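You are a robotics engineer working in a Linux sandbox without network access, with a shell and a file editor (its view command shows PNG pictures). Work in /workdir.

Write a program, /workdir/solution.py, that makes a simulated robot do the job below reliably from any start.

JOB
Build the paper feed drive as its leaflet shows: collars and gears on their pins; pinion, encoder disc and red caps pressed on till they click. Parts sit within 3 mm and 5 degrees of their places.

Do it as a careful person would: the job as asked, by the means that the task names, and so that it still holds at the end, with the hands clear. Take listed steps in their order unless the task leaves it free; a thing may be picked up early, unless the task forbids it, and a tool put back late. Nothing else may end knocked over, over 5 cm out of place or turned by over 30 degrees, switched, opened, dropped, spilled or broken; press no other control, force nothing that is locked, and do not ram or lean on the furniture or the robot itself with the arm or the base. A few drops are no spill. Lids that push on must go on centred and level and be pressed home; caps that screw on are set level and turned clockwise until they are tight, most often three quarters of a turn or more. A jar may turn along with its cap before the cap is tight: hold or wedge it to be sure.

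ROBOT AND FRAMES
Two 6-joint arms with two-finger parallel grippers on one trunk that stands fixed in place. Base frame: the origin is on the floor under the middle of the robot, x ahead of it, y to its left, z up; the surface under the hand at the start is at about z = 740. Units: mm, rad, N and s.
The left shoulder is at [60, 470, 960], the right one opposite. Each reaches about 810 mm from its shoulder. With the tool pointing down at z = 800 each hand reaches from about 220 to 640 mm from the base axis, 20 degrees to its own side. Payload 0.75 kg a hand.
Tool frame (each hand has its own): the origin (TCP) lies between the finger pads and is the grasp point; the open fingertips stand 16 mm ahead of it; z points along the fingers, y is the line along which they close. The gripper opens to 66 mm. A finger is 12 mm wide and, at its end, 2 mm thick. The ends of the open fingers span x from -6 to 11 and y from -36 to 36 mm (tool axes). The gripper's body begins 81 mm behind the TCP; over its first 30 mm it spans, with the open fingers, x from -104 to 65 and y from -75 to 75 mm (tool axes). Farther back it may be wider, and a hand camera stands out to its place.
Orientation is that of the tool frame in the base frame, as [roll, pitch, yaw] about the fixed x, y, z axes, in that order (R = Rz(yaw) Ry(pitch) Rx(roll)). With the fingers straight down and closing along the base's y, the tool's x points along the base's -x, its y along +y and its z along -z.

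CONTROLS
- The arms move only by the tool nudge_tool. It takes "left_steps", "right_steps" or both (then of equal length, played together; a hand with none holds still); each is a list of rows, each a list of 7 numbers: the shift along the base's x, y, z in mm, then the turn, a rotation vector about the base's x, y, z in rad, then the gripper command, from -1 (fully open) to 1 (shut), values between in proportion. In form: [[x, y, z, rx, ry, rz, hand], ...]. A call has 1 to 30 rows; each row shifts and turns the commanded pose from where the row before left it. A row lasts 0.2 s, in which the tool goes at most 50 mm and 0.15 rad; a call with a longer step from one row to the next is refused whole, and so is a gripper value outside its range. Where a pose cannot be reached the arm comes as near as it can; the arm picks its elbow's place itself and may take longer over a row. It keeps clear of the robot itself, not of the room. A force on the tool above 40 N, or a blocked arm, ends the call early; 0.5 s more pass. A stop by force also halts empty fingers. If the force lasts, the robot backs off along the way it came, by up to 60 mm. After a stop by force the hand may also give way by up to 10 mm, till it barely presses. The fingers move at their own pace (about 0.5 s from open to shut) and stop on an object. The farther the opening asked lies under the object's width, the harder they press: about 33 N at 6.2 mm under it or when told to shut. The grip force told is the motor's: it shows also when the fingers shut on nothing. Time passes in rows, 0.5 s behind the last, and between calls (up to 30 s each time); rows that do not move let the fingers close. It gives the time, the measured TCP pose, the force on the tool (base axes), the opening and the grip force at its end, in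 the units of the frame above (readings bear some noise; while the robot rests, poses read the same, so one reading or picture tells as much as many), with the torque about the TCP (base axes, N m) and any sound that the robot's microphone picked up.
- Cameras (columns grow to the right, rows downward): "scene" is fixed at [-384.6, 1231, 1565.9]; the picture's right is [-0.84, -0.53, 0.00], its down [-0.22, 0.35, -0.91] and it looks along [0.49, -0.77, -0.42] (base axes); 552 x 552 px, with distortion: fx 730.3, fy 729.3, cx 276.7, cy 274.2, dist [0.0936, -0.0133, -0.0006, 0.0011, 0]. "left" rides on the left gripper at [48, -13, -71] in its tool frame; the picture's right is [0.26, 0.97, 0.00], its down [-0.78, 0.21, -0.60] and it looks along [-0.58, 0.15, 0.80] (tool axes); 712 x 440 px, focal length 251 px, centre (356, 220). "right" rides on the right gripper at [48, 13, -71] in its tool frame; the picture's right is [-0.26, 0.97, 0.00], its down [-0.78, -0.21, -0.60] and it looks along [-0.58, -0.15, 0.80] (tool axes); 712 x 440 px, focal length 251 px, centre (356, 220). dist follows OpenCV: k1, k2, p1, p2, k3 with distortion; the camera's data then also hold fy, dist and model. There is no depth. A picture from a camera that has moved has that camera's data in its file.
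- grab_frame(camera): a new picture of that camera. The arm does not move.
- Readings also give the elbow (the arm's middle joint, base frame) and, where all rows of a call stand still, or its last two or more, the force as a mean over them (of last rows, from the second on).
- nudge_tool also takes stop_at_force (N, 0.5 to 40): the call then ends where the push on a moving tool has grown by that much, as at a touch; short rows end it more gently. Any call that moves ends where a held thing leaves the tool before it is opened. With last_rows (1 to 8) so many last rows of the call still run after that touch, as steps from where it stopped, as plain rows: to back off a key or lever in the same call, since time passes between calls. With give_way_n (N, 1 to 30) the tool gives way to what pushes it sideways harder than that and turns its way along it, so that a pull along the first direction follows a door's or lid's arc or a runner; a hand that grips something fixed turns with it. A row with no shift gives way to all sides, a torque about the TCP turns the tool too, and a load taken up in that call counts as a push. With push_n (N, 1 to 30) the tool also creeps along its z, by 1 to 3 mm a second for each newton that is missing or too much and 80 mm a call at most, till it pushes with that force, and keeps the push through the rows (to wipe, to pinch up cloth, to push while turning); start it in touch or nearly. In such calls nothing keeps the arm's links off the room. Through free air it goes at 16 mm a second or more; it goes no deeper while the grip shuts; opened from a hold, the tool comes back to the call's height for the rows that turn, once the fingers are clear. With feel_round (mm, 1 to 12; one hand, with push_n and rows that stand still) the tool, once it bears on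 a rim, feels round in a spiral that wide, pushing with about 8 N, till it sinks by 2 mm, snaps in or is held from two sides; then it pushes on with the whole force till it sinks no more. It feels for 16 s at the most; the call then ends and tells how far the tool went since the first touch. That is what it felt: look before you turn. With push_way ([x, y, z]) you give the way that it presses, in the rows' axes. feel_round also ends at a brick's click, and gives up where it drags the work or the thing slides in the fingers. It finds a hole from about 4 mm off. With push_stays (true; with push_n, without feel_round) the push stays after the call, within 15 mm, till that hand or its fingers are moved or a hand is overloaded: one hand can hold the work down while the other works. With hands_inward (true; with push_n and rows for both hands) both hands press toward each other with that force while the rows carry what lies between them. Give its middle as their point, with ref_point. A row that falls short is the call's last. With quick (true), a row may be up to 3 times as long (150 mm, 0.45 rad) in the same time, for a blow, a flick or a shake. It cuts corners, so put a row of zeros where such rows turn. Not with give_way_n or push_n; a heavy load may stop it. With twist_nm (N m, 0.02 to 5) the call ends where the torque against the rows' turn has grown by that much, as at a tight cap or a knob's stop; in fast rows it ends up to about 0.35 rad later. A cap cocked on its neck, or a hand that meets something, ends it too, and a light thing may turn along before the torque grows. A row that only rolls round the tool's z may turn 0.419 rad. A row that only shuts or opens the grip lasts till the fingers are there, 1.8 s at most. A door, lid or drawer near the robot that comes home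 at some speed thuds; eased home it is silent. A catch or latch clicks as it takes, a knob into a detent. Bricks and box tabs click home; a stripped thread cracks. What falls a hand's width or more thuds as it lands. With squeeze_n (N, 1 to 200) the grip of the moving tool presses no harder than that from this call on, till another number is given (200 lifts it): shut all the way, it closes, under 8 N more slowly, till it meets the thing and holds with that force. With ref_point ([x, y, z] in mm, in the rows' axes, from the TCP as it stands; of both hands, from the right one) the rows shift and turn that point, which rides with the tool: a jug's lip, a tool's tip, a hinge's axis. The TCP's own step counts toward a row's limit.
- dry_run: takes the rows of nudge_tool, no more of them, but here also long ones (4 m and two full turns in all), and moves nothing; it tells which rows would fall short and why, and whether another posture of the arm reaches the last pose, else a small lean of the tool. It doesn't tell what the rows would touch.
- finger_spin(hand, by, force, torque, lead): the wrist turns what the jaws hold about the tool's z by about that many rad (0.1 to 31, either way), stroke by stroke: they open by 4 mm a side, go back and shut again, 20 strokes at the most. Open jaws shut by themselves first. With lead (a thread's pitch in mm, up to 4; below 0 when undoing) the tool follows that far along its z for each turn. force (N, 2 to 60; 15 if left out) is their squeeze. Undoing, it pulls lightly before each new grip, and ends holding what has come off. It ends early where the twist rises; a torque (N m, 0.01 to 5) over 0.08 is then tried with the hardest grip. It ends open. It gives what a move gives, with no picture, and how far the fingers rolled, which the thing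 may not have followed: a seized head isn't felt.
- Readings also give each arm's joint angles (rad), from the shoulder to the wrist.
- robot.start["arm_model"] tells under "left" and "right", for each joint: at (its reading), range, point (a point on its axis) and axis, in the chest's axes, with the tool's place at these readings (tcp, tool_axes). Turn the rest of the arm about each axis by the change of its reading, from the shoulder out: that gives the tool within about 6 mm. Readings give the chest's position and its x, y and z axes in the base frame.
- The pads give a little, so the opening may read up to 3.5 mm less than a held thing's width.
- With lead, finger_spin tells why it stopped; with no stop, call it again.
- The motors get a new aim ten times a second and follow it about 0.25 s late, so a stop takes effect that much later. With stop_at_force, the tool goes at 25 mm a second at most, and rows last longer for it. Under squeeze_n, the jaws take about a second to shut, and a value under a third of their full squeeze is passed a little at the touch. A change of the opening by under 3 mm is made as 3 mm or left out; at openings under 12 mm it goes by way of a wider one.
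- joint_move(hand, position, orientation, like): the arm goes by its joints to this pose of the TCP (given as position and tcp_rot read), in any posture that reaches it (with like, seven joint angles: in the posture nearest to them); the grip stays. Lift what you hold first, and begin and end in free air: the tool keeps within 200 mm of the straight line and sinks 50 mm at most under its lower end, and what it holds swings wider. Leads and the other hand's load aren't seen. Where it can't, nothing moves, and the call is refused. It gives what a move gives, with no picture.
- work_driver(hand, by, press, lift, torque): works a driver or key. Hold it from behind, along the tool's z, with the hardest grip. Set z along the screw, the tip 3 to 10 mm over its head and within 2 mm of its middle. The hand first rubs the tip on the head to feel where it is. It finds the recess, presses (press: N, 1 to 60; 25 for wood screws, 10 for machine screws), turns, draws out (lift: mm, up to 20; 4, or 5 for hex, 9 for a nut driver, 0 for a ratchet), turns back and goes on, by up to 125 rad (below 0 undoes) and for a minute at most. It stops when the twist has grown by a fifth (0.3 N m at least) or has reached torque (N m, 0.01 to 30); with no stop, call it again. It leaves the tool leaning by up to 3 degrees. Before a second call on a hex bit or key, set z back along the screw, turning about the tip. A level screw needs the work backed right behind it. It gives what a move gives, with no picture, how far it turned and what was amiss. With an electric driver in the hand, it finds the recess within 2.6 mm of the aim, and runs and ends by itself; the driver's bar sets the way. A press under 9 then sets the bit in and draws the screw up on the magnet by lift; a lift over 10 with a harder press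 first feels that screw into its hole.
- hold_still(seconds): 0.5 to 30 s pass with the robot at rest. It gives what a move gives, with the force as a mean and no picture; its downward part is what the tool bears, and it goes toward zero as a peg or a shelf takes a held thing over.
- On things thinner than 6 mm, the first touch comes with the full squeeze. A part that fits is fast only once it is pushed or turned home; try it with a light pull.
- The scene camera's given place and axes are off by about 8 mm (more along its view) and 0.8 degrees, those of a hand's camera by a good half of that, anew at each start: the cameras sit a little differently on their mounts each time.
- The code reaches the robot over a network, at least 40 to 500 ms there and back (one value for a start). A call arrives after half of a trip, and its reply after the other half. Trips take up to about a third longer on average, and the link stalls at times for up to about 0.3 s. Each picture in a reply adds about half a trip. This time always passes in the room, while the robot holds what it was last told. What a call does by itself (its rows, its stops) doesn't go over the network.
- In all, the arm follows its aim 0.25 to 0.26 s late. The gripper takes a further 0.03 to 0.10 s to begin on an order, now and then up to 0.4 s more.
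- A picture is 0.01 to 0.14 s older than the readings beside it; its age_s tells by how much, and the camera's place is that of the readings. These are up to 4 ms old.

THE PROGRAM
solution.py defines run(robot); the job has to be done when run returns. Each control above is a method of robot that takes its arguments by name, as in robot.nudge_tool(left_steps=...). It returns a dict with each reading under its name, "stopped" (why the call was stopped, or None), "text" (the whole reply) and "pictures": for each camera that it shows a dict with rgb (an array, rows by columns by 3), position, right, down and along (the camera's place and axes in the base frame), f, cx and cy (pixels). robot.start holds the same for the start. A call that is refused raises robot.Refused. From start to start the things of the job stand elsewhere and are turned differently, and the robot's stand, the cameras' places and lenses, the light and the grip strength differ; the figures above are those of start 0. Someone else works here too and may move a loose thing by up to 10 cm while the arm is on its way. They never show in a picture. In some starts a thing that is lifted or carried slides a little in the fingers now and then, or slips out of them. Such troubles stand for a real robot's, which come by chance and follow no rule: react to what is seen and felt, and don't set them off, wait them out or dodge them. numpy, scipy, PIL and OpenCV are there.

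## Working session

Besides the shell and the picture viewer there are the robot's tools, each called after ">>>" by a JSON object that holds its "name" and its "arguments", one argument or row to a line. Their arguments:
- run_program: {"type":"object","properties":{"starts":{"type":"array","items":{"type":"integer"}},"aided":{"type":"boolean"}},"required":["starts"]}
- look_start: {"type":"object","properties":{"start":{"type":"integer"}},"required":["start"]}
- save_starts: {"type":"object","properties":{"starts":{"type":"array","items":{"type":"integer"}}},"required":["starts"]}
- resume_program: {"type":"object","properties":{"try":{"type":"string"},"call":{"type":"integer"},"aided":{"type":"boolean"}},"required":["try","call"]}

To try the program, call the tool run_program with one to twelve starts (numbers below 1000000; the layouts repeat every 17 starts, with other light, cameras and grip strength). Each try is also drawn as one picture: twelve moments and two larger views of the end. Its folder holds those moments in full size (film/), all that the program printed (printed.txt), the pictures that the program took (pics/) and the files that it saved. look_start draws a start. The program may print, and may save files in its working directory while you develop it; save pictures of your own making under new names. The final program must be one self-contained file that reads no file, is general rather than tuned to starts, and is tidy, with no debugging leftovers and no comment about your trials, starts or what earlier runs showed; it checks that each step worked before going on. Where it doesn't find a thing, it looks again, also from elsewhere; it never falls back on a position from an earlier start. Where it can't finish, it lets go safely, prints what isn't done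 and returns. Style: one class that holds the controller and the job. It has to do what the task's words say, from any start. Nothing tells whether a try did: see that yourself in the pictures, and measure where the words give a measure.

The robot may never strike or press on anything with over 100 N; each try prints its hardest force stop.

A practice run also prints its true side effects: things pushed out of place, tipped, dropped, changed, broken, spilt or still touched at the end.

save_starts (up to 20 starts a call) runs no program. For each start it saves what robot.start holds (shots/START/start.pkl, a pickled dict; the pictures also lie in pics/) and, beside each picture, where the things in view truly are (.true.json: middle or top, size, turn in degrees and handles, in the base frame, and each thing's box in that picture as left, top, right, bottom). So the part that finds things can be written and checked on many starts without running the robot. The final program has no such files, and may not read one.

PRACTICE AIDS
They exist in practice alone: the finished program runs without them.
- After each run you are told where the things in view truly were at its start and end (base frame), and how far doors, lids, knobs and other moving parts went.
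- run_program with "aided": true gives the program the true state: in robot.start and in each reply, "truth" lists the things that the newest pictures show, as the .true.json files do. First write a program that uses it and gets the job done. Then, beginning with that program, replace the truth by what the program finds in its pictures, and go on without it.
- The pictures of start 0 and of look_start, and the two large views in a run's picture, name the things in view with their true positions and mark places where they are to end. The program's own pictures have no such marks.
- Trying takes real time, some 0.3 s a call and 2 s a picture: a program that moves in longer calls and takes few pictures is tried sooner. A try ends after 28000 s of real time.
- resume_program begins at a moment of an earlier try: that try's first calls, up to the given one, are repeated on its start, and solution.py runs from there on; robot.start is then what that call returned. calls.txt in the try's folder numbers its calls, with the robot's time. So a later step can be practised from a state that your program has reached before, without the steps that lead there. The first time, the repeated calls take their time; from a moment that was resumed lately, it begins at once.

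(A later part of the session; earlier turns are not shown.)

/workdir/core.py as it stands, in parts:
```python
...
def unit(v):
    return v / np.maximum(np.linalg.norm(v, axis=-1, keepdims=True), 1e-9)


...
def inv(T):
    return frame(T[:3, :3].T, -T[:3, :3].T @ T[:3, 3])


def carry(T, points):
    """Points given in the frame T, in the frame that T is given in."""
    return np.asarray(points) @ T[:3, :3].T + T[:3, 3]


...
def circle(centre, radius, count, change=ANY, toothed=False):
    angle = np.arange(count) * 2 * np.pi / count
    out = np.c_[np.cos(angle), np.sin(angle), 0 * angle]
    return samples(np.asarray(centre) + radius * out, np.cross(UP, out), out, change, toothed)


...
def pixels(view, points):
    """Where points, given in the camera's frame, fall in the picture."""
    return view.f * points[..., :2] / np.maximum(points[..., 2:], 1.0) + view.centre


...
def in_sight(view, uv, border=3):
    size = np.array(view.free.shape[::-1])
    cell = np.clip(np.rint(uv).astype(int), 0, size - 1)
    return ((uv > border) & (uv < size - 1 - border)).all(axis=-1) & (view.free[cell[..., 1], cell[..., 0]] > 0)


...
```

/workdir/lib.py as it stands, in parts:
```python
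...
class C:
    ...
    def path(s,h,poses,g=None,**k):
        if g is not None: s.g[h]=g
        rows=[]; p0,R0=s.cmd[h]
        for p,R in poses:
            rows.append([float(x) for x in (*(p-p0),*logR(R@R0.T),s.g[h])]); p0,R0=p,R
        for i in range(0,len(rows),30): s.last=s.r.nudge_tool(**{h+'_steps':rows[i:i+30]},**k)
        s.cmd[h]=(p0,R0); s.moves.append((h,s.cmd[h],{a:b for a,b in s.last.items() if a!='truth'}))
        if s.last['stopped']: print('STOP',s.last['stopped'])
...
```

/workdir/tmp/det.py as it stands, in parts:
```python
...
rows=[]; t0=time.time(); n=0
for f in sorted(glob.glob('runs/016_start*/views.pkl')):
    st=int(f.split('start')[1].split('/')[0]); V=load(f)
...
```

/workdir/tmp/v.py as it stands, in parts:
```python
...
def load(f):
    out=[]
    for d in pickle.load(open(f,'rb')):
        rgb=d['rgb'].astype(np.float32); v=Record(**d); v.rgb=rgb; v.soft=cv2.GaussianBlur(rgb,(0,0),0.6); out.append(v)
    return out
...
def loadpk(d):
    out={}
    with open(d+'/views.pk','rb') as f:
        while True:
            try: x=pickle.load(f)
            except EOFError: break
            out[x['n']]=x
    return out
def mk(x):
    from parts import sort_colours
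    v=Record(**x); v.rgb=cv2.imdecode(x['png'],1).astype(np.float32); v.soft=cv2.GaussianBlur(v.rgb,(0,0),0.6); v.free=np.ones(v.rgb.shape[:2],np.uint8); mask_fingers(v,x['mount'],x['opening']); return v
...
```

View /workdir/runs/030_start2006/film.png

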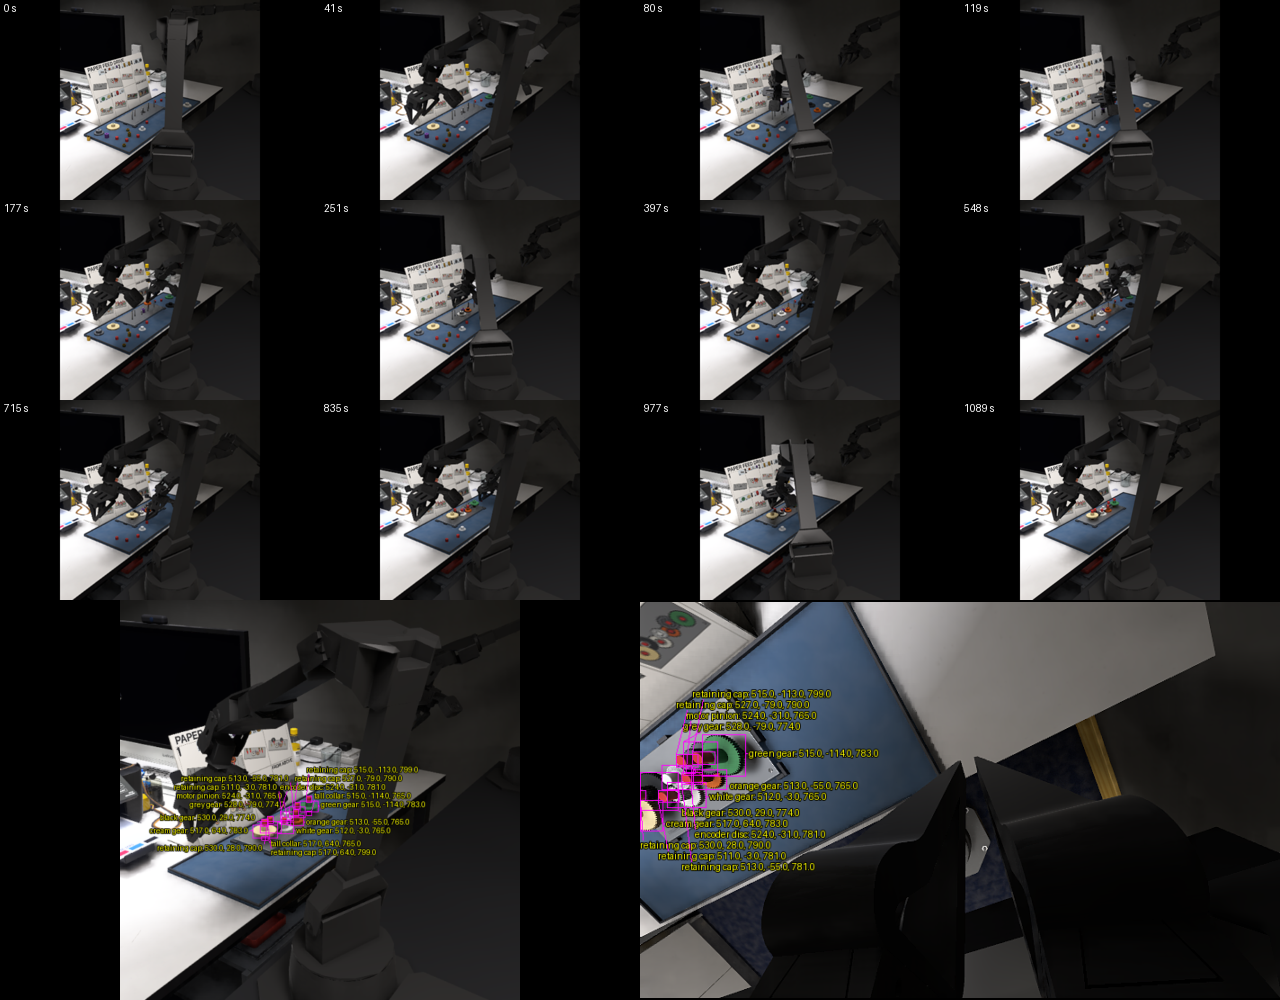

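```bash
cd /workdir && cat core.py; cat tmp/v.py tmp/pv.py; cat exp.py
```

```text
from functools import lru_cache
from types import SimpleNamespace as Record

import cv2
import numpy as np
from scipy.spatial import ConvexHull
from scipy.spatial.transform import Rotation

UP = np.array([0.0, 0.0, 1.0])
SIDE = {"left": 1, "right": -1}
GLARE = 243


# ---------------------------------------------------------------- geometry

def unit(v):
    return v / np.maximum(np.linalg.norm(v, axis=-1, keepdims=True), 1e-9)


def turn(vector):
    return Rotation.from_rotvec(vector).as_matrix()


def turn_vector(matrix):
    return Rotation.from_matrix(matrix).as_rotvec()


def frame(axes=None, origin=(0, 0, 0)):
    T = np.eye(4)
    if axes is not None:
        T[:3, :3] = axes
    T[:3, 3] = origin
    return T


def inv(T):
    return frame(T[:3, :3].T, -T[:3, :3].T @ T[:3, 3])


def carry(T, points):
    """Points given in the frame T, in the frame that T is given in."""
    return np.asarray(points) @ T[:3, :3].T + T[:3, 3]


def shifted(step, pivot):
    """The motion that turns by step[3:] about the pivot and then shifts by step[:3]."""
    R = turn(step[3:])
    return frame(R, pivot - R @ pivot + step[:3])


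def step_of(T, pivot):
    """A motion as a shift of the pivot and a rotation vector."""
    return np.r_[carry(T, pivot) - pivot, turn_vector(T[:3, :3])]


# ---------------------------------------------------------------- outlines
# An outline is an array with one row for each sample: the point, the tangent, the way out of the body,
# the change of colour that is expected on the way out (zeros: any change), and whether the edge is toothed.

ANY, BRIGHTER, BLUER = (0, 0, 0), (1, 0, 0), (0, 1, 0)


def samples(points, tangents, outward, change, toothed=False):
    columns = [np.broadcast_to(np.asarray(a, float), points.shape) for a in (points, tangents, outward, change)]
    return np.hstack(columns + [np.full((len(points), 1), float(toothed))])


def line(start, end, outward, count, change=ANY):
    start, end = np.asarray(start, float), np.asarray(end, float)
    along = (np.arange(count)[:, None] + 0.5) / count
    return samples(start + along * (end - start), unit(end - start), outward, change)


def circle(centre, radius, count, change=ANY, toothed=False):
    angle = np.arange(count) * 2 * np.pi / count
    out = np.c_[np.cos(angle), np.sin(angle), 0 * angle]
    return samples(np.asarray(centre) + radius * out, np.cross(UP, out), out, change, toothed)


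def flanks(cylinder, eye, count, change=ANY):
    """The two straight edges of an upright cylinder (x, y, radius, foot, top) as the eye sees it."""
    x, y, radius, foot, top = cylinder
    distance = np.hypot(eye[0] - x, eye[1] - y)
    spread = np.arccos(min(radius / max(distance, 1e-6), 1.0))
    edges = []
    for angle in np.arctan2(eye[1] - y, eye[0] - x) + np.array([-spread, spread]):
        out = np.array([np.cos(angle), np.sin(angle), 0.0])
        edges.append(line([x, y, foot] + radius * out, [x, y, top] + radius * out, out, count, change))
    return np.vstack(edges)


def hidden(points, eye, cylinders):
    """Which of the points lie behind upright cylinders (x, y, radius, foot, top)."""
    if not len(cylinders):
        return np.zeros(len(points), bool)
    x, y, radius, foot, top = np.asarray(cylinders, float).T
    ray = (eye - points)[:, None, :]
    dx, dy = points[:, :1] - x, points[:, 1:2] - y
    flat = ray[..., 0] ** 2 + ray[..., 1] ** 2 + 1e-9
    nearest = -(dx * ray[..., 0] + dy * ray[..., 1]) / flat
    inside = nearest ** 2 - (dx ** 2 + dy ** 2 - radius ** 2) / flat
    half = np.sqrt(np.maximum(inside, 0))
    ends = (np.array([foot, top])[:, None] - points[:, 2:]) / (ray[..., 2] + 1e-9)
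    enter = np.maximum(np.maximum(nearest - half, ends.min(axis=0)), 0)
    leave = np.minimum(nearest + half, ends.max(axis=0))
    return ((inside > 0) & (leave > enter + 1e-4)).any(axis=1)


# ---------------------------------------------------------------- pictures

def make_view(picture):
    """A picture with its lens, the pixels that the fingers leave free, and later the board's pose before it."""
    rgb = picture["rgb"].astype(np.float32)
    return Record(rgb=rgb, soft=cv2.GaussianBlur(rgb, (0, 0), 0.6), f=picture["f"],
                  centre=np.array([picture["cx"], picture["cy"]]) - 0.5,
                  free=np.ones(rgb.shape[:2], np.uint8), pose=None)


def pixels(view, points):
    """Where points, given in the camera's frame, fall in the picture."""
    return view.f * points[..., :2] / np.maximum(points[..., 2:], 1.0) + view.centre


def read(image, uv):
    uv = np.asarray(uv, np.float32)
    flat = uv.reshape(-1, uv.shape[-2], 2)
    values = cv2.remap(image, flat[..., 0], flat[..., 1], cv2.INTER_LINEAR, borderMode=cv2.BORDER_REPLICATE)
    return values.reshape(uv.shape[:-1] + image.shape[2:])


def in_sight(view, uv, border=3):
    size = np.array(view.free.shape[::-1])
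    cell = np.clip(np.rint(uv).astype(int), 0, size - 1)
    return ((uv > border) & (uv < size - 1 - border)).all(axis=-1) & (view.free[cell[..., 1], cell[..., 0]] > 0)


def tone(rgb):
    """Brightness, blueness and greenness, on scales that do not depend on the exposure."""
    r, g, b = np.moveaxis(np.log(rgb + 12.0), -1, 0)
    return np.stack([(r + g + b) / 3, b - r, g - (r + b) / 2], axis=-1)


def edge_profiles(view, outline, pose, pivot, reach):
    """Scans the picture across each sample of an outline that has this pose in the camera's frame."""
    points = carry(pose, outline[:, :3])
    uv = pixels(view, points)
    tangent = pixels(view, points + 0.1 * outline[:, 3:6] @ pose[:3, :3].T) - uv
    keep = in_sight(view, uv) & (points[:, 2] > 20) & (np.linalg.norm(tangent, axis=1) * points[:, 2] > 2.5)
    if keep.sum() < 4:
        return None
    outline, points, uv, tangent = outline[keep], points[keep], uv[keep], tangent[keep]
    normal = unit(tangent)[:, ::-1] * [1, -1]
    out = pixels(view, points + 0.1 * outline[:, 6:9] @ pose[:3, :3].T) - uv
    normal *= np.where((out * normal).sum(axis=1) < 0, -1, 1)[:, None]
    slope = np.c_[normal, -(normal * points[:, :2]).sum(axis=1) / points[:, 2]] * view.f / points[:, 2:]
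    slope = slope @ pose[:3, :3]
    offsets = np.arange(-reach - 1.5, reach + 1.51, 0.5)
    scan = uv[:, None] + offsets[:, None] * normal[:, None]
    toothed = outline[:, 12] > 0
    tangent = np.where(toothed[:, None], 10.5 * tangent, 1.2 * unit(tangent))
    colour = sum(read(view.soft, scan + k * tangent[:, None]) for k in (-1, 0, 1)) / 3
    if toothed.any():
        across = 7.5 * out[toothed, None]
        colour[toothed] = sum(read(view.soft, scan[toothed] + k * tangent[toothed, None] + j * across)
                              for k in (-1, 0, 1) for j in (-1, 0, 1)) / 9
    steepness = np.linalg.norm(colour[:, 4:-2] - colour[:, 2:-4], axis=2)
    shade = tone(colour)
    change = (shade[:, 6:] - shade[:, :-6]) * [1, 1.5, 1.5]
    wanted = outline[:, None, 9:12]
    contrast = np.where(wanted.any(axis=2), np.maximum((change * wanted).sum(axis=2), 0),
                        np.linalg.norm(change, axis=2))
    faint = np.where(toothed, 0.08, 0.15)[:, None]
    strength = contrast ** 2 / (contrast ** 2 + faint ** 2) * in_sight(view, scan[:, 3:-3], 0)
    burnt = (colour[:, np.abs(offsets) < 2.1, :2] > GLARE).all(axis=(1, 2))
    return Record(offsets=offsets[3:-3], steepness=steepness, strength=strength, uv=uv, normal=normal, burnt=burnt,
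                  slope=np.c_[slope, np.cross(outline[:, :3] - pivot, slope)])


def nearest_edges(scan, reach):
    """The offset in pixels and the weight of the likeliest edge on each scan line."""
    s, rows = scan.steepness, np.arange(len(scan.uv))
    peak = (s[:, 1:-1] >= s[:, :-2]) & (s[:, 1:-1] > s[:, 2:])
    merit = peak * scan.strength[:, 1:-1] * np.sqrt(s[:, 1:-1]) * np.exp(-(scan.offsets[1:-1] / reach) ** 2)
    best = merit.argmax(axis=1) + 1
    before, at, after = s[rows, best - 1], s[rows, best], s[rows, best + 1]
    fraction = np.clip((after - before) / np.maximum(2 * (2 * at - before - after), 1e-6), -0.5, 0.5)
    return scan.offsets[best] + 0.5 * fraction, scan.strength[rows, best] * (merit.max(axis=1) > 0)


def search_step(scan, doubt, random):
    """The step, within the given covariance, that lays most samples on edges; by sampling ever closer."""
    mean, root, firmness = np.zeros(6), np.linalg.cholesky(doubt), np.linalg.inv(doubt)
    rows = np.arange(len(scan.uv))
    for blur in (6.0, 4.0, 3.0, 2.0, 1.5, 1.0):
        strength = cv2.GaussianBlur(scan.strength.astype(np.float32), (0, 1), blur)
        steps = mean + random.standard_normal((1500, 6)) @ root.T
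        cell = np.rint((steps @ scan.slope.T - scan.offsets[0]) * 2).astype(int)
        score = strength[rows, np.clip(cell, 0, len(scan.offsets) - 1)].mean(axis=1)
        score -= 0.002 * ((steps @ firmness) * steps).sum(axis=1)
        best = steps[np.argsort(-score)[:40]]
        mean = best[:10].mean(axis=0)
        root = np.linalg.cholesky(np.cov(best.T) * 1.3 + 0.001 * doubt)
    return best[0]


def align(view, shape, pose, pivot, doubt, search=0, start=None, noise=1.0):
    """Fits a rigid shape to the picture's edges.

    shape(eye) gives its outline; pose is where it is expected in the camera's frame, and doubt the
    covariance of its shift and turn from there, in its own axes and about the pivot.
    """
    if np.ndim(doubt) == 1:
        doubt = np.diag(np.square(doubt))
    pivot, firmness = np.asarray(pivot, float), np.linalg.inv(doubt)
    fit = Record(pose=pose if start is None else start, support=0.0, count=0, information=np.zeros((6, 6)))
    if search:
        scan = edge_profiles(view, shape(inv(fit.pose)[:3, 3]), fit.pose, pivot, search)
        if scan is not None:
            fit.pose = fit.pose @ shifted(search_step(scan, doubt, np.random.default_rng(0)), pivot)
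    for reach in (4.0, 3.0, 2.0, 2.0):
        scan = edge_profiles(view, shape(inv(fit.pose)[:3, 3]), fit.pose, pivot, reach + 1)
        if scan is None:
            return Record(pose=pose, support=0.0, count=0, information=np.zeros((6, 6)))
        offset, strength = nearest_edges(scan, reach)
        moved, step = step_of(inv(pose) @ fit.pose, pivot), np.zeros(6)
        for scale in np.linspace(reach, reach / 4, 5):
            weight = strength / (1 + ((offset - scan.slope @ step) / scale) ** 2) ** 2 / noise ** 2
            fit.information = scan.slope.T @ (weight[:, None] * scan.slope)
            step = np.linalg.solve(fit.information + firmness, scan.slope.T @ (weight * offset) - firmness @ moved)
        fit.pose = fit.pose @ shifted(step, pivot)
        agreeing = strength * (np.abs(offset - scan.slope @ step) < 1.0)
        fit.support, fit.count = agreeing.sum() / (len(offset) - 0.7 * scan.burnt.sum()), len(offset)
    return fit


# ---------------------------------------------------------------- the hand

def camera_mount(hand):
    """The nominal place of a hand's camera in its tool frame."""
    side = SIDE[hand]
    along = unit(np.array([-0.5765, 0.1525 * side, 0.8027]))
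    right = np.array([0.2563 * side, 0.9666, 0.0])
    right = unit(right - along * (right @ along))
    return frame(np.c_[right, np.cross(along, right), along], [48, -13 * side, -71.5])


def finger_outline(opening):
    """The edges of the fingers that the hand's own camera sees."""
    edges = []
    for side in (-1, 1):
        mirror, half = np.array([1, side, 1]), np.array([0, opening / 2, 0])
        for start, end, out, count in (((9.0, 0, 12.9), (1.0, 0, 12.9), (0, -1, 0), 10),
                                       ((-0.5, 0.2, 10.8), (-20.2, 5.65, -43.7), (0, -1, 0), 26),
                                       ((10.1, 3.4, 11.2), (17.3, 17.6, -23.0), (1, 0, 0.3), 21)):
            edges.append(line((start + half) * mirror, (end + half) * mirror, out * mirror, count, BRIGHTER))
    return np.vstack(edges)


FINGER_HULLS = (
    [(9.8, 0, 13), (0.2, 0, 13), (9.8, 2.7, 13), (0.2, 2.7, 13), (20.5, 24, -38), (24.6, 3.5, -45.5),
     (-26, 7.3, -60), (-20, 26, -40)],
    [(20.5, 24, -38), (25, 3.5, -45.5), (24, 25, -44), (27, 3.5, -51), (27, 25, -51), (26, 3.5, -58),
     (26, 25, -58), (-26, 7.3, -60), (-26, 26, -60), (5, 7.3, -76), (5, 26, -76)])
FINGER_ROOT = [(20.5, 24, -38), (25, 3.5, -45.5), (24, 25, -41), (27, 3.5, -51), (28, 26, -50), (26, 3.5, -58),
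               (26, 29, -58), (-26, 7.3, -60), (-26, 30, -60), (5, 7.3, -76), (5, 36, -76), (19, 30, -44),
               (20, 36, -52), (15, 40, -60)]


def mask_fingers(view, mount, opening, margin=3):
    """Marks the pixels that the fingers take up as not free."""
    for side in (-1, 1):
        for hull in (FINGER_HULLS[0], FINGER_ROOT):
            corners = (np.array(hull) + [0, opening / 2, 0]) * [1, side, 1]
            uv = cv2.convexHull(np.rint(pixels(view, carry(inv(mount), corners))).astype(np.int32))
            cv2.fillConvexPoly(view.free, uv, 0)
            cv2.polylines(view.free, [uv], True, 0, 2 * margin)


def behind_fingers(points, eye, opening):
    """Which points, given like the eye in the tool frame, the fingers hide from it."""
    blocked = np.zeros(len(points), bool)
    for finger in hand_solids(round(opening + 1.5))[:2]:
        planes = finger.equations
        start, rate = points @ planes[:, :3].T + planes[:, 3] - 0.4, (eye - points) @ planes[:, :3].T + 1e-9
        blocked |= (np.where(rate < 0, -start / rate, 0).max(axis=1, initial=0)
                    < np.where(rate > 0, -start / rate, 1).min(axis=1, initial=1))
    return blocked


def box(xs, ys, zs):
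    return np.array([(x, y, z) for x in xs for y in ys for z in zs], float)


@lru_cache(maxsize=64)
def hand_solids(*openings):
    """The fingers on their way between these openings, the gripper's body and its bracket: hulls in the tool frame."""
    finger = np.vstack([np.vstack(FINGER_HULLS) + [0, opening / 2, 0] for opening in openings])
    return [ConvexHull(corners) for corners in (finger, finger * [1, -1, 1], box((-32, 65), (-70, 70), (-130, -78)),
                                                box((-106, -32), (-26, 26), (-128, -93)))]


# ---------------------------------------------------------------- the arm

UPPER_ARM, FOREARM, HAND_LENGTH = np.array([60.0, 0.0, 300.0]), 300.0, 199.7
WRIST_TO_TOOL = np.array([[0.0, 0.0, 1.0], [0.0, 1.0, 0.0], [-1.0, 0.0, 0.0]])
LOWEST_JOINTS = np.array([-2.0, -1.5, 0.45, -2.0, 0.2, -3.0])
HIGHEST_JOINTS = np.array([2.0, 1.19, 2.75, 2.0, 2.1, 3.0])
EASY_MARGINS = np.array([0.3, 0.12, 0.35, 0.6, 0.35, 0.1])
STIFFNESS = np.array([43.0, 265.0, 227.0, 78.0, 37.0, 10.4]) * 1000
SLACK = np.array([2.4, 4.8, 6.8, 2.4, 3.1, 2.8]) / 1000
CREEP = np.array([1.0, 1.5, 2.0, 2.5, 3.0, 3.0]) / 1000
JITTER = np.array([0.6, 0.6, 0.6, 0.0023, 0.0023, 0.0023])


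def about(axis, angle):
    """The rotation about the x, y or z axis (0, 1, 2)."""
    c, s, i, j = np.cos(angle), np.sin(angle), (axis + 1) % 3, (axis + 2) % 3
    R = np.eye(3)
    R[i, i], R[i, j], R[j, i], R[j, j] = c, -s, s, c
    return R


def shoulder(hand):
    return np.array([60.0, 470.0 * SIDE[hand], 960.0])


def forward(hand, q):
    """The tool's pose at these joint angles, and how it shifts and turns with each of them."""
    side, root = SIDE[hand], shoulder(hand)
    waist = about(2, -side * q[0])
    elbow = root + waist @ about(1, q[1]) @ UPPER_ARM
    forearm = waist @ about(1, q[1] + q[2] - np.pi / 2)
    wrist = elbow + FOREARM * forearm[:, 0]
    bent = forearm @ about(0, -side * q[3]) @ about(1, q[4])
    tip = wrist + HAND_LENGTH * bent[:, 0]
    axes = np.array([-side * UP, waist[:, 1], waist[:, 1], -side * forearm[:, 0], bent[:, 1], -side * bent[:, 0]])
    levers = tip - np.array([root, root, elbow, wrist, wrist, wrist])
    return frame(bent @ about(0, -side * q[5]) @ WRIST_TO_TOOL, tip), np.vstack([np.cross(axes, levers).T, axes.T])


def inverse(hand, pose):
    """The joint angles, elbow up, that give this tool pose; the arm is straight if it is too far."""
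    side, upper = SIDE[hand], np.linalg.norm(UPPER_ARM)
    wrist = pose[:3, 3] - HAND_LENGTH * pose[:3, 2] - shoulder(hand)
    bend = np.arccos(np.clip((wrist @ wrist - upper ** 2 - FOREARM ** 2) / (2 * upper * FOREARM), -1, 1))
    rise = (np.arctan2(wrist[2], np.hypot(wrist[0], wrist[1]))
            + np.arctan2(FOREARM * np.sin(bend), upper + FOREARM * np.cos(bend)))
    crank, heading = np.arctan2(UPPER_ARM[0], UPPER_ARM[2]), np.arctan2(wrist[1], wrist[0])
    M = (about(2, heading) @ about(1, bend - rise)).T @ pose[:3, :3] @ WRIST_TO_TOOL.T
    return np.array([-side * heading, np.pi / 2 - rise - crank, bend + crank, -side * np.arctan2(M[1, 0], -M[2, 0]),
                     np.arccos(np.clip(M[0, 0], -1, 1)), -side * np.arctan2(M[0, 1], M[0, 2])])


def tool_axes(heading, lean):
    """Fingers down and leaning toward the heading, with the camera on top and the jaws level."""
    return about(2, heading) @ about(1, -lean) @ np.diag([1.0, -1.0, -1.0])


def sag_and_slack(hand, q):
    """How far each joint's aim has to lie off for the arm's weight, and how far for its friction."""
    pose, slope = forward(hand, q)
    weight = 0.65 * (slope[2] + np.cross(slope[3:].T, pose[:3, :3] @ [-19, 0, -98])[:, 2])
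    weight[1] -= 1.34 * (about(1, q[1]) @ UPPER_ARM)[0]
    weight[1:3] -= 0.51 * FOREARM * np.sin(q[1] + q[2])
    sag = 9.81 * weight / STIFFNESS
    return sag * [0, 0.7, 0.45, 0.8, 0.5, 0], SLACK + np.abs(sag) * [0, 0.35, 0, 0, 0, 0]


def strain(q):
    """Zero for a comfortable posture, one at the limit of a joint, and rising beyond."""
    room = np.minimum(q - LOWEST_JOINTS, HIGHEST_JOINTS - q)
    return float((np.maximum(1 - room / EASY_MARGINS, 0) ** 2).max())
import sys; sys.path.insert(0,'/workdir')
from parts import *
from dbg import *
import glob
def load(f):
    out=[]
    for d in pickle.load(open(f,'rb')):
        rgb=d['rgb'].astype(np.float32); v=Record(**d); v.rgb=rgb; v.soft=cv2.GaussianBlur(rgb,(0,0),0.6); out.append(v)
    return out
TR=pickle.load(open('/workdir/tmp/truth.pkl','rb'))
def truth_parts(v,start):
    o=TR[start%17][0]
    return [(t['name'],np.r_[np.array(t['centre'][:2])-o[:2],t['foot_top_z'][0]-746],t['tilt']) for t in (v.truth or []) if t['name'] in KINDS]
def silhouette_old(v,kind,pose,shape=None):
    m=np.zeros(v.free.shape,np.uint8)
    for x,y,r,a,b in cylinders_of(kind,np.zeros(3)):
        P=np.vstack([circle([0,0,z],r,32)[:,:3] for z in (a,b)]); C=carry(v.pose@pose,P)
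        if C[:,2].min()<20: return m
        cv2.fillConvexPoly(m,cv2.convexHull(np.rint(pixels(v,C)*8).astype(np.int32)),1,8,3)
    return m
def mat_colour(v):
    g=ground_grid(*MAT,6).reshape(-1,3); g=g[~on_plate(g,10)]; C=carry(v.pose,g); uv=pixels(v,C); k=in_sight(v,uv)&(C[:,2]>30)
    return np.median(read(v.soft,uv[k][None])[0],0) if k.sum()>30 else None
def loadpk(d):
    out={}
    with open(d+'/views.pk','rb') as f:
        while True:
            try: x=pickle.load(f)
            except EOFError: break
            out[x['n']]=x
    return out
def mk(x):
    from parts import sort_colours
    v=Record(**x); v.rgb=cv2.imdecode(x['png'],1).astype(np.float32); v.soft=cv2.GaussianBlur(v.rgb,(0,0),0.6); v.free=np.ones(v.rgb.shape[:2],np.uint8); mask_fingers(v,x['mount'],x['opening']); return v
def crop(im,c,r,sc):
    c=np.rint(np.asarray(c)*sc).astype(int); r=int(r*sc); im=cv2.copyMakeBorder(im,r,r,r,r,0); return im[c[1]:c[1]+2*r,c[0]:c[0]+2*r].copy()
import sys; sys.path.insert(0,'/workdir/tmp')
from v import *
def tile(d,n,c,r=40,sc=4,g=0.7):
    v=mk(loadpk('runs/'+d)[n] if isinstance(d,str) else d[n]); v.free[:]=1; im=canvas(v,sc,g); t=crop(im,pixels(v,carry(v.pose,np.array(c,float))).clip(0,[711,439]),r,sc); cv2.putText(t,str(n),(4,14),0,.5,(0,255,255)); return t
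if __name__=='__main__':
    A=loadpk('runs/019_start82'); B=loadpk('runs/017_start1')
    ims=[tile(A,n,[70.2,317.7,1.7]) for n in (15,16,17,18)]+[tile(A,n,[-137.7,96.5,8]) for n in (21,22,26,28)]+[tile(A,31,[0,-10,20]),tile(B,13,[-149,203.6,14]),tile(B,14,[-149,203.6,14]),tile(B,17,[0,-10,20])]
    grid(ims,4,'tmp/a.png')
import sys,os; sys.path.insert(0,'/workdir')
from main import *
import main
import pickle,time,traceback
np.set_printoptions(precision=2,suppress=True,linewidth=170)
USUAL=('position','tcp_rot','force','moment','grip_width','grip_force','joint angles','elbow','mean force')
LASTFIT=[None]; _align=align
def align(*a,**k):
    LASTFIT[0]=_align(*a,**k); return LASTFIT[0]
class Spy:
    def __init__(s,robot,job): s.r=robot; s.job=job; s.start=robot.start; s.Refused=robot.Refused; s.calls=0
    def nudge_tool(s,**k):
        s.calls+=1; r=s.r.nudge_tool(**k)
        t=[l for l in r['text'].split('\n') if l and not l.startswith(('chest','truth','time','head pan','stops so','left joints allow','right joints allow')+tuple(h+'_'+u for h in SIDE for u in USUAL))]
        if t: s.job.say('   | EVENT',t)
        return r
    def grab_frame(s,**k):
        s.calls+=1; return s.r.grab_frame(**k)
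class Exp(Job):
    n=0; time=0; RESUME=None
    def say(s,*a):
        if a[0]=='TROUBLE' and isinstance(a[1],Exception) and type(a[1]) is not RuntimeError: a+=(traceback.format_exc(),)
        s.f.write(" ".join(map(str,a))+"\n"); s.f.flush()
    def __init__(s,robot):
        s.f=open('out.txt','w'); main.print=lambda *a:(s.say('TROUBLE',*a),print(f't={s.time:.0f}',*a)); super().__init__(Spy(robot,s))
        if s.RESUME: s.restore(*s.RESUME)
    def start_arm(s,hand): return Record() if s.RESUME else super().start_arm(hand)
    def picture(s,arm):
        r=s.robot.grab_frame(camera=arm.hand); v=make_view(r['pictures'][arm.hand]); mask_fingers(v,arm.mount,arm.opening); v.truth=r.get('truth'); s.n+=1; v.n=s.n; return v
    def locate(s,arm,v,start=None):
        t0=s.tool(arm); good=super().locate(arm,v,start); v.fit=LASTFIT[0]; v.step=step_of(s.tool(arm)@inv(t0),t0[:3,3]); s.say(f'   look#{v.n}',arm.hand[0],v.fit.count,round(v.fit.support,2),v.step[:3],np.degrees(v.step[3:]))
        d=dict(n=v.n,png=cv2.imencode('.png',v.rgb.astype(np.uint8))[1],f=v.f,centre=v.centre,pose=v.pose,truth=v.truth,hand=arm.hand,board=s.board(arm),mount=arm.mount,opening=arm.opening,q=inverse(arm.hand,arm.read),fitpose=v.fit.pose,
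             white=arm.white,load=arm.load and (arm.load.kind,arm.load.pose),fitted=[(p.kind,p.pose) for p in s.fitted],loose=[(p.kind,p.pose,p.sure) for p in s.loose])
        with open('views.pk','ab') as f: pickle.dump(d,f)
        return good
    def learn(s,arm,goal,change,way,rows):
        m=forward(arm.hand,goal)[1]@(goal-inverse(arm.hand,arm.read)); super().learn(arm,goal,change,way,rows); s.say('      miss' if np.linalg.norm(m[:3])<6 else '      BIGMISS',arm.hand[0],rows,m[:3],m[3:]*1000)
    def note(s,arm,r):
        super().note(arm,r); arm.force=np.array(r[arm.hand+'_force']); s.time=r['time']
    def move(s,arm,pose,pace=38.,free=True):
        super().move(arm,pose,pace,free)
        if not free: s.say('      moved',(s.tool(arm)-pose)[:3,3],'F',arm.force,'load',s.load_at(arm) if arm.load else '')
    def push(s,arm,pose,force,sway=0.):
        r=super().push(arm,pose,force,sway); s.say('      pushed',force,(s.tool(arm)-pose)[:3,3],'F',arm.force,round(arm.opening,1),'load',s.load_at(arm) if arm.load else '',s.clicked); return r
    def scan(s,arm,v):
        old=list(s.loose); super().scan(arm,v)
        for p in old:
            if p.sure and not any(p is q for q in s.loose): s.say('    GONE',p.kind,middle_of(p))
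        for p in s.loose:
            if not any(p is q for q in old): s.say('    new',p.kind,middle_of(p),'up' if upright(p) else f'LYING {p.pose[:3,2]}',p.sure,round(p.score,2))
    def advance(s,failures):
        with open('state.pk','ab') as f: pickle.dump((s.robot.calls,s.time,{k:v for k,v in vars(s).items() if k in ('arms','fitted','last_seen','sought','n','fallen','released')},[Record(kind=p.kind,pose=p.pose,sure=p.sure) for p in s.loose]),f)
        s.say('ADVANCE call',s.robot.calls); super().advance(failures)
    def plan(s,kind,seat):
        p=super().plan(kind,seat)
        s.say(f'PLAN t={s.time:.0f}',kind,seat,p.arm.hand,round(p.cost,2),middle_of(p.part),'lean',round(np.arccos(-p.pose[2,2]),2),s.joints(p.arm,p.pose),p.spot,round(p.pitch,2),getattr(p,'pitch_after','')); return p
    def fit_load(s,arm,L,v,doubt=HELD):
        old=L.pose; h=UP*(KINDS[L.kind].grip+4); f=super().fit_load(arm,L,v,doubt); d=step_of(inv(old)@L.pose,h)
        s.say('    SLID' if abs(d[2])>1 or abs(d[4])>.03 else '    held',round(arm.opening,1),round(f,2),d[:3],np.degrees(d[3:5]),'at',carry(L.pose,UP*KINDS[L.kind].grip)); return f
    def inspect(s,arm,part,pin,like):
        r=super().inspect(arm,part,pin,like); s.say('    SEATED',part.kind,r and round(r,1),s.clicked); return r
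    def thread(s,arm,pin,seat):
        s.say('  thread',pin); super().thread(arm,pin,seat); s.say('  threaded',inverse(arm.hand,arm.read))
    def doubt_part(s,part,why):
        s.say('    opening',s.busy.opening); super().doubt_part(part,why)
    def press_on_top(s,*a):
        s.say('  TOPPRESS'); super().press_on_top(*a)
    def restore(s,folder,call):
        with open(f'/workdir/runs/{folder}/state.pk','rb') as f:
            while True:
                c,t,d,loose=pickle.load(f)
                if c==call: break
        vars(s).update(d); s.loose=loose; s.robot.calls=call; s.busy=min(s.arms,key=lambda a:a.away)
        for a in s.arms: s.note(a,s.robot.start) if a.hand+'_force' in s.robot.start else None
def run(robot,Kind=None):
    s=(Kind or Exp)(robot)
    try: s.build()
    except Exception: s.say(traceback.format_exc()); print('CRASH',sys.exc_info()[1])
    s.say('END',s.time,len(s.fitted)); print('END',s.time,len(s.fitted))
```

```bash
cd /workdir && cat > tmp/t1.py <<'E'
import sys; sys.path.insert(0,'/workdir/tmp')
from pv import *
A=loadpk('runs/030_start2006')
ims=[]
for n in (53,54,55,56):
    v=mk(A[n]); im=(255*(v.rgb/255)**0.7).astype(np.uint8)[...,::-1].copy(); cv2.putText(im,str(n),(4,14),0,.5,(0,255,255)); ims.append(im)
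    print(n,inv(v.pose)[:3,3], (inv(v.pose)@inv(v.mount))[:3,3])
cv2.imwrite('tmp/a.png',np.vstack([np.hstack(ims[:2]),np.hstack(ims[2:])]))
E
python3 tmp/t1.py; sed -n 203,218p runs/030_start2006/calls.txt | cut -c1-200; python3 - <<'E'
import json
t=json.load(open('/workdir/shots/0/pics/'+[f for f in __import__('os').listdir('/workdir/shots/0/pics') if 'scene' in f and 'true' in f][0]))
for x in (t if isinstance(t,list) else t.get('things',t)): print(str(x)[:260])
E
```

```text
53 [ 24.69 316.16 140.12] [ 37.78 306.18  53.8 ]
54 [111.15 342.5  139.68] [103.88 327.71  53.37]
55 [119.31 344.64 137.75] [116.93 327.85  51.53]
56 [111.07 341.1  137.79] [103.68 325.91  51.55]
203 434.9 s grab_frame
204 437.4 s nudge_tool
205 439.1 s nudge_tool
206 443.9 s nudge_tool
207 444.1 s grab_frame
208 446.6 s nudge_tool
209 448.7 s nudge_tool
210 450.8 s nudge_tool
211 453.0 s nudge_tool
212 453.2 s grab_frame
213 455.0 s nudge_tool
214 457.1 s nudge_tool
215 458.8 s nudge_tool
216 461.8 s nudge_tool
217 462.0 s grab_frame
218 464.3 s nudge_tool
{'name': 'white gear', 'centre': [391.0, -246.0, 755.0], 'size': [43.0, 43.0, 18.0], 'yaw': 90.0, 'tilt': 0, 'foot_top_z': [746.0, 764.0], 'box': [327, 281, 346, 293]}
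{'name': 'black gear', 'centre': [466.0, -196.0, 755.0], 'size': [51.0, 51.0, 18.0], 'yaw': 8.0, 'tilt': 0, 'foot_top_z': [746.0, 764.0]}
{'name': 'short collar', 'centre': [476.0, 147.0, 750.0], 'size': [14.0, 13.0, 9.0], 'yaw': 32.0, 'tilt': 0, 'foot_top_z': [746.0, 755.0], 'box': [213, 342, 220, 349]}
{'name': 'cream gear', 'centre': [550.0, 160.0, 755.0], 'size': [55.0, 55.0, 18.0], 'yaw': -90.0, 'tilt': 0, 'foot_top_z': [746.0, 764.0], 'box': [173, 331, 199, 347]}
{'name': 'tall collar', 'centre': [565.0, 290.0, 749.0], 'size': [14.0, 13.0, 18.0], 'yaw': -122.0, 'tilt': 0, 'foot_top_z': [740.0, 758.0], 'box': [137, 359, 144, 370]}
{'name': 'orange gear', 'centre': [401.0, -157.0, 755.0], 'size': [35.0, 35.0, 18.0], 'yaw': -95.0, 'tilt': 0, 'foot_top_z': [746.0, 764.0], 'box': [318, 293, 323, 304]}
{'name': 'grey gear', 'centre': [562.0, 235.0, 755.0], 'size': [39.0, 39.0, 18.0], 'yaw': -90.0, 'tilt': 0, 'foot_top_z': [746.0, 764.0], 'box': [149, 344, 170, 360]}
{'name': 'short collar', 'centre': [407.0, 251.0, 750.0], 'size': [14.0, 13.0, 9.0], 'yaw': -25.0, 'tilt': 0, 'foot_top_z': [746.0, 755.0], 'box': [209, 373, 216, 380]}
{'name': 'green gear', 'centre': [534.0, -292.0, 755.0], 'size': [47.0, 47.0, 18.0], 'yaw': -18.0, 'tilt': 0, 'foot_top_z': [746.0, 764.0]}
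{'name': 'tall collar', 'centre': [441.0, 178.0, 755.0], 'size': [14.0, 13.0, 18.0], 'yaw': -19.0, 'tilt': 0, 'foot_top_z': [746.0, 764.0], 'box': [217, 349, 224, 359]}
{'name': 'motor pinion', 'centre': [511.0, 240.0, 755.0], 'size': [15.0, 15.0, 18.0], 'yaw': 9.0, 'tilt': 0, 'foot_top_z': [746.0, 764.0], 'box': [172, 352, 181, 364]}
{'name': 'encoder disc', 'centre': [432.0, 100.0, 753.0], 'size': [32.0, 30.0, 14.0], 'yaw': -83.0, 'tilt': 0, 'foot_top_z': [746.0, 760.0], 'box': [238, 336, 253, 346]}
{'name': 'retaining cap', 'centre': [542.0, -221.0, 752.0], 'size': [13.0, 13.0, 12.0], 'yaw': 164.0, 'tilt': 0, 'foot_top_z': [746.0, 758.0], 'box': [278, 274, 283, 280]}
{'name': 'retaining cap', 'centre': [423.0, 216.0, 752.0], 'size': [13.0, 13.0, 12.0], 'yaw': -16.0, 'tilt': 0, 'foot_top_z': [746.0, 758.0], 'box': [214, 362, 220, 370]}
{'name': 'retaining cap', 'centre': [467.0, 227.0, 752.0], 'size': [13.0, 13.0, 12.0], 'yaw': -155.0, 'tilt': 0, 'foot_top_z': [746.0, 758.0], 'box': [194, 359, 200, 367]}
{'name': 'retaining cap', 'centre': [406.0, 164.0, 752.0], 'size': [13.0, 13.0, 12.0], 'yaw': 38.0, 'tilt': 0, 'foot_top_z': [746.0, 758.0], 'box': [235, 353, 241, 361]}
```

View /workdir/tmp/a.png

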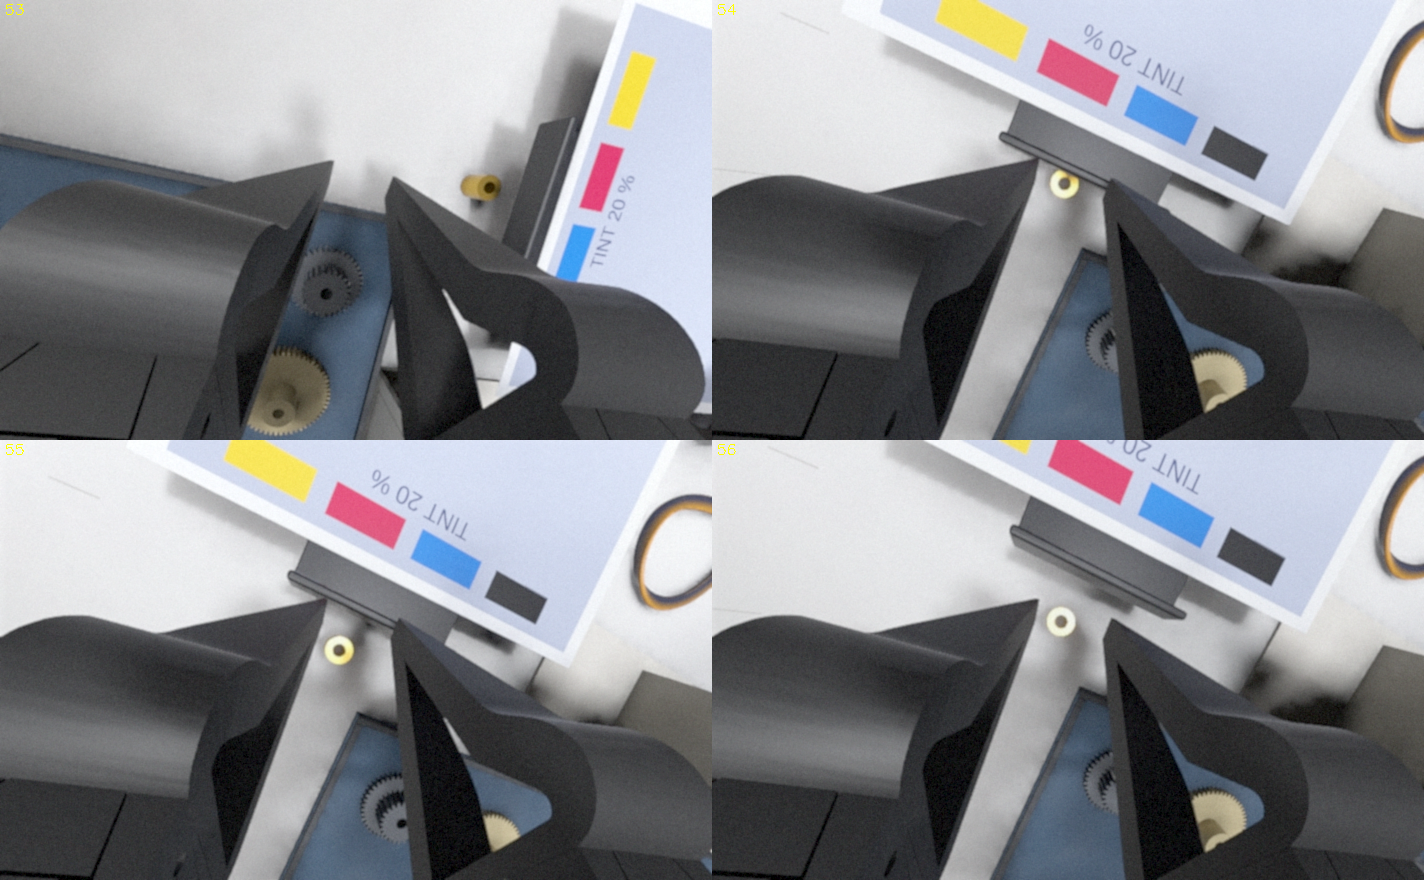

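```bash
cd /workdir && cat > tmp/t2.py <<'E'
import sys; sys.path.insert(0,'/workdir/tmp')
from pv import *
A=loadpk('runs/030_start2006')
def tri(obs):
    M=np.zeros((3,3)); b=np.zeros(3)
    for v,uv in obs:
        c=inv(v.pose); r=unit(c[:3,:3]@np.r_[(np.array(uv)-v.centre)/v.f,1]); P=np.eye(3)-np.outer(r,r); M+=P; b+=P@c[:3,3]
    return np.linalg.solve(M,b)
v53,v54=mk(A[53]),mk(A[54])
print('lip left end',tri([(v53,(541,124)),(v54,(290,137))]))
print('paper corner',tri([(v53,(635,4)),(v54,(130,12))]))
# all runs: views that have the tray region in sight
import glob,re
seen={}
for d in sorted(glob.glob('runs/0[23][0-9]_start*')):
    s=int(d.split('start')[1]); L=s%17
    if L in seen and seen[L][0]>0.9: continue
    try: V=loadpk(d)
    except Exception: continue
    for n,x in V.items():
        if x['hand']!='left': continue
        v=Record(**x); P=carry(v.pose,np.array([[118,290,38.],[118,370,38]])); uv=pixels(v,P)
        if (P[:,2]>50).all() and (uv>[10,10]).all() and (uv<[700,230]).all():
            q=150/P[:,2].mean()
            if L not in seen or q>seen[L][0]: seen[L]=(q,d,n,x)
print({L:(round(s[0],2),s[1],s[2]) for L,s in sorted(seen.items())})
pickle.dump(seen,open('tmp/tray.pkl','wb'))
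E
python3 tmp/t2.py
```

```text
lip left end [119.01 361.99  25.75]
paper corner [132.2  414.02  40.64]
{0: (np.float64(2.5), 'runs/030_start2006', 58), 4: (np.float64(0.46), 'runs/029_start1007', 141), 9: (np.float64(1.75), 'runs/024_start111', 43), 10: (np.float64(1.72), 'runs/024_start112', 47)}
```

```bash
cd /workdir && cat > tmp/t3.py <<'E'
import sys; sys.path.insert(0,'/workdir/tmp')
from pv import *
import glob
seen={}
for d in sorted(glob.glob('runs/0[23][0-9]_start*')):
    s=int(d.split('start')[1]); L=s%17
    try: V=loadpk(d)
    except Exception: continue
    for n,x in V.items():
        if x['hand']!='left' or n<3: continue
        v=Record(**x); P=carry(v.pose,np.array([[119,362,26.],[132,414,40]])); uv=pixels(v,P)
        if (P[:,2]>50).all() and (uv>[10,10]).all() and (uv<[700,260]).all():
            q=150/P[:,2].mean()
            if L not in seen or q>seen[L][0]: seen[L]=(q,d,n,x)
ims=[]
for L,(q,d,n,x) in sorted(seen.items()):
    v=mk(x); im=(255*(v.rgb/255)**0.7).astype(np.uint8)[...,::-1].copy()
    for P in ([119,362,26],[132,414,40.6],[119,290,26]):
        cv2.circle(im,tuple(np.rint(pixels(v,carry(v.pose,np.array(P,float)))).astype(int)),4,(0,0,255),1)
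    cv2.putText(im,f'L{L} {d[5:]} {n}',(4,14),0,.5,(0,255,0)); ims.append(cv2.resize(im,None,fx=.66,fy=.66,interpolation=cv2.INTER_AREA))
while len(ims)%3: ims.append(ims[0]*0)
cv2.imwrite('tmp/a.png',np.vstack([np.hstack(ims[i:i+3]) for i in range(0,len(ims),3)])); print(len(seen))
E
python3 tmp/t3.py
```

```text
4
```

View /workdir/tmp/a.png

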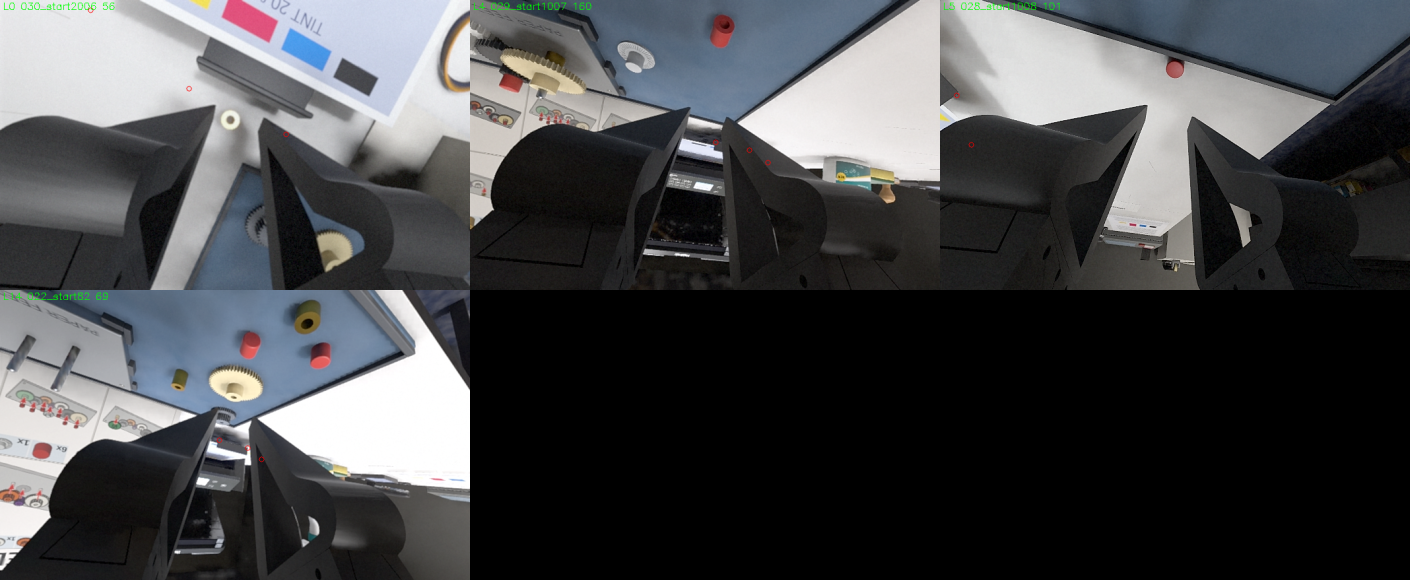

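```bash
cd /workdir && cat > tmp/t3.py <<'E'
import sys; sys.path.insert(0,'/workdir/tmp')
from pv import *
import glob
seen={}
def consider(L,d,n,x,getv):
    v=Record(**x) if isinstance(x,dict) else x
    pts=np.array([[119,362,26.],[119,290,26]])
    P=carry(v.pose,pts); uv=pixels(v,P)
    if not ((P[:,2]>50).all() and (uv>[5,5]).all() and (uv<[707,435]).all()): return
    v=getv()
    q=in_sight(v,uv).mean()*unit(inv(v.pose)[:3,3]-pts[0])[2]*np.linalg.norm(uv[0]-uv[1])
    if q>0 and (L not in seen or q>seen[L][0]): seen[L]=(q,d,n,v)
for d in sorted(glob.glob('runs/0[23][0-9]_start*')):
    s=int(d.split('start')[1]); L=s%17
    if s==2006: continue
    try: V=loadpk(d)
    except Exception: continue
    for n,x in V.items(): consider(L,d,n,x,lambda:mk(x))
for d in sorted(glob.glob('runs/016_start*')):
    s=int(d.split('start')[1]); L=s%17
    for n,v in enumerate(load(d+'/views.pkl')): consider(L,d,n,v,lambda:v)
ims=[]
for L,(q,d,n,v) in sorted(seen.items()):
    # rectify onto z=26 plane
    xs=np.arange(300,-20,-1.); ys=np.arange(520,170,-1.)
    G=np.stack([*np.meshgrid(xs,ys,indexing='ij'),np.full((len(xs),len(ys)),26.)],-1)
    uv=pixels(v,carry(v.pose,G)).astype(np.float32)
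    im=cv2.remap((255*(v.rgb/255)**0.7).astype(np.uint8)[...,::-1].copy(),uv[...,0],uv[...,1],cv2.INTER_LINEAR)
    for P in ([119,362],[119,290]): cv2.circle(im,(520-P[1],300-P[0]),4,(0,0,255),1)
    cv2.putText(im,f'L{L} {d[5:]} {n}',(4,14),0,.5,(0,255,0)); ims.append(im)
while len(ims)%5: ims.append(ims[0]*0)
cv2.imwrite('tmp/a.png',np.vstack([np.hstack(ims[i:i+5]) for i in range(0,len(ims),5)])); print(len(seen))
E
python3 tmp/t3.py
```

```text
15
```

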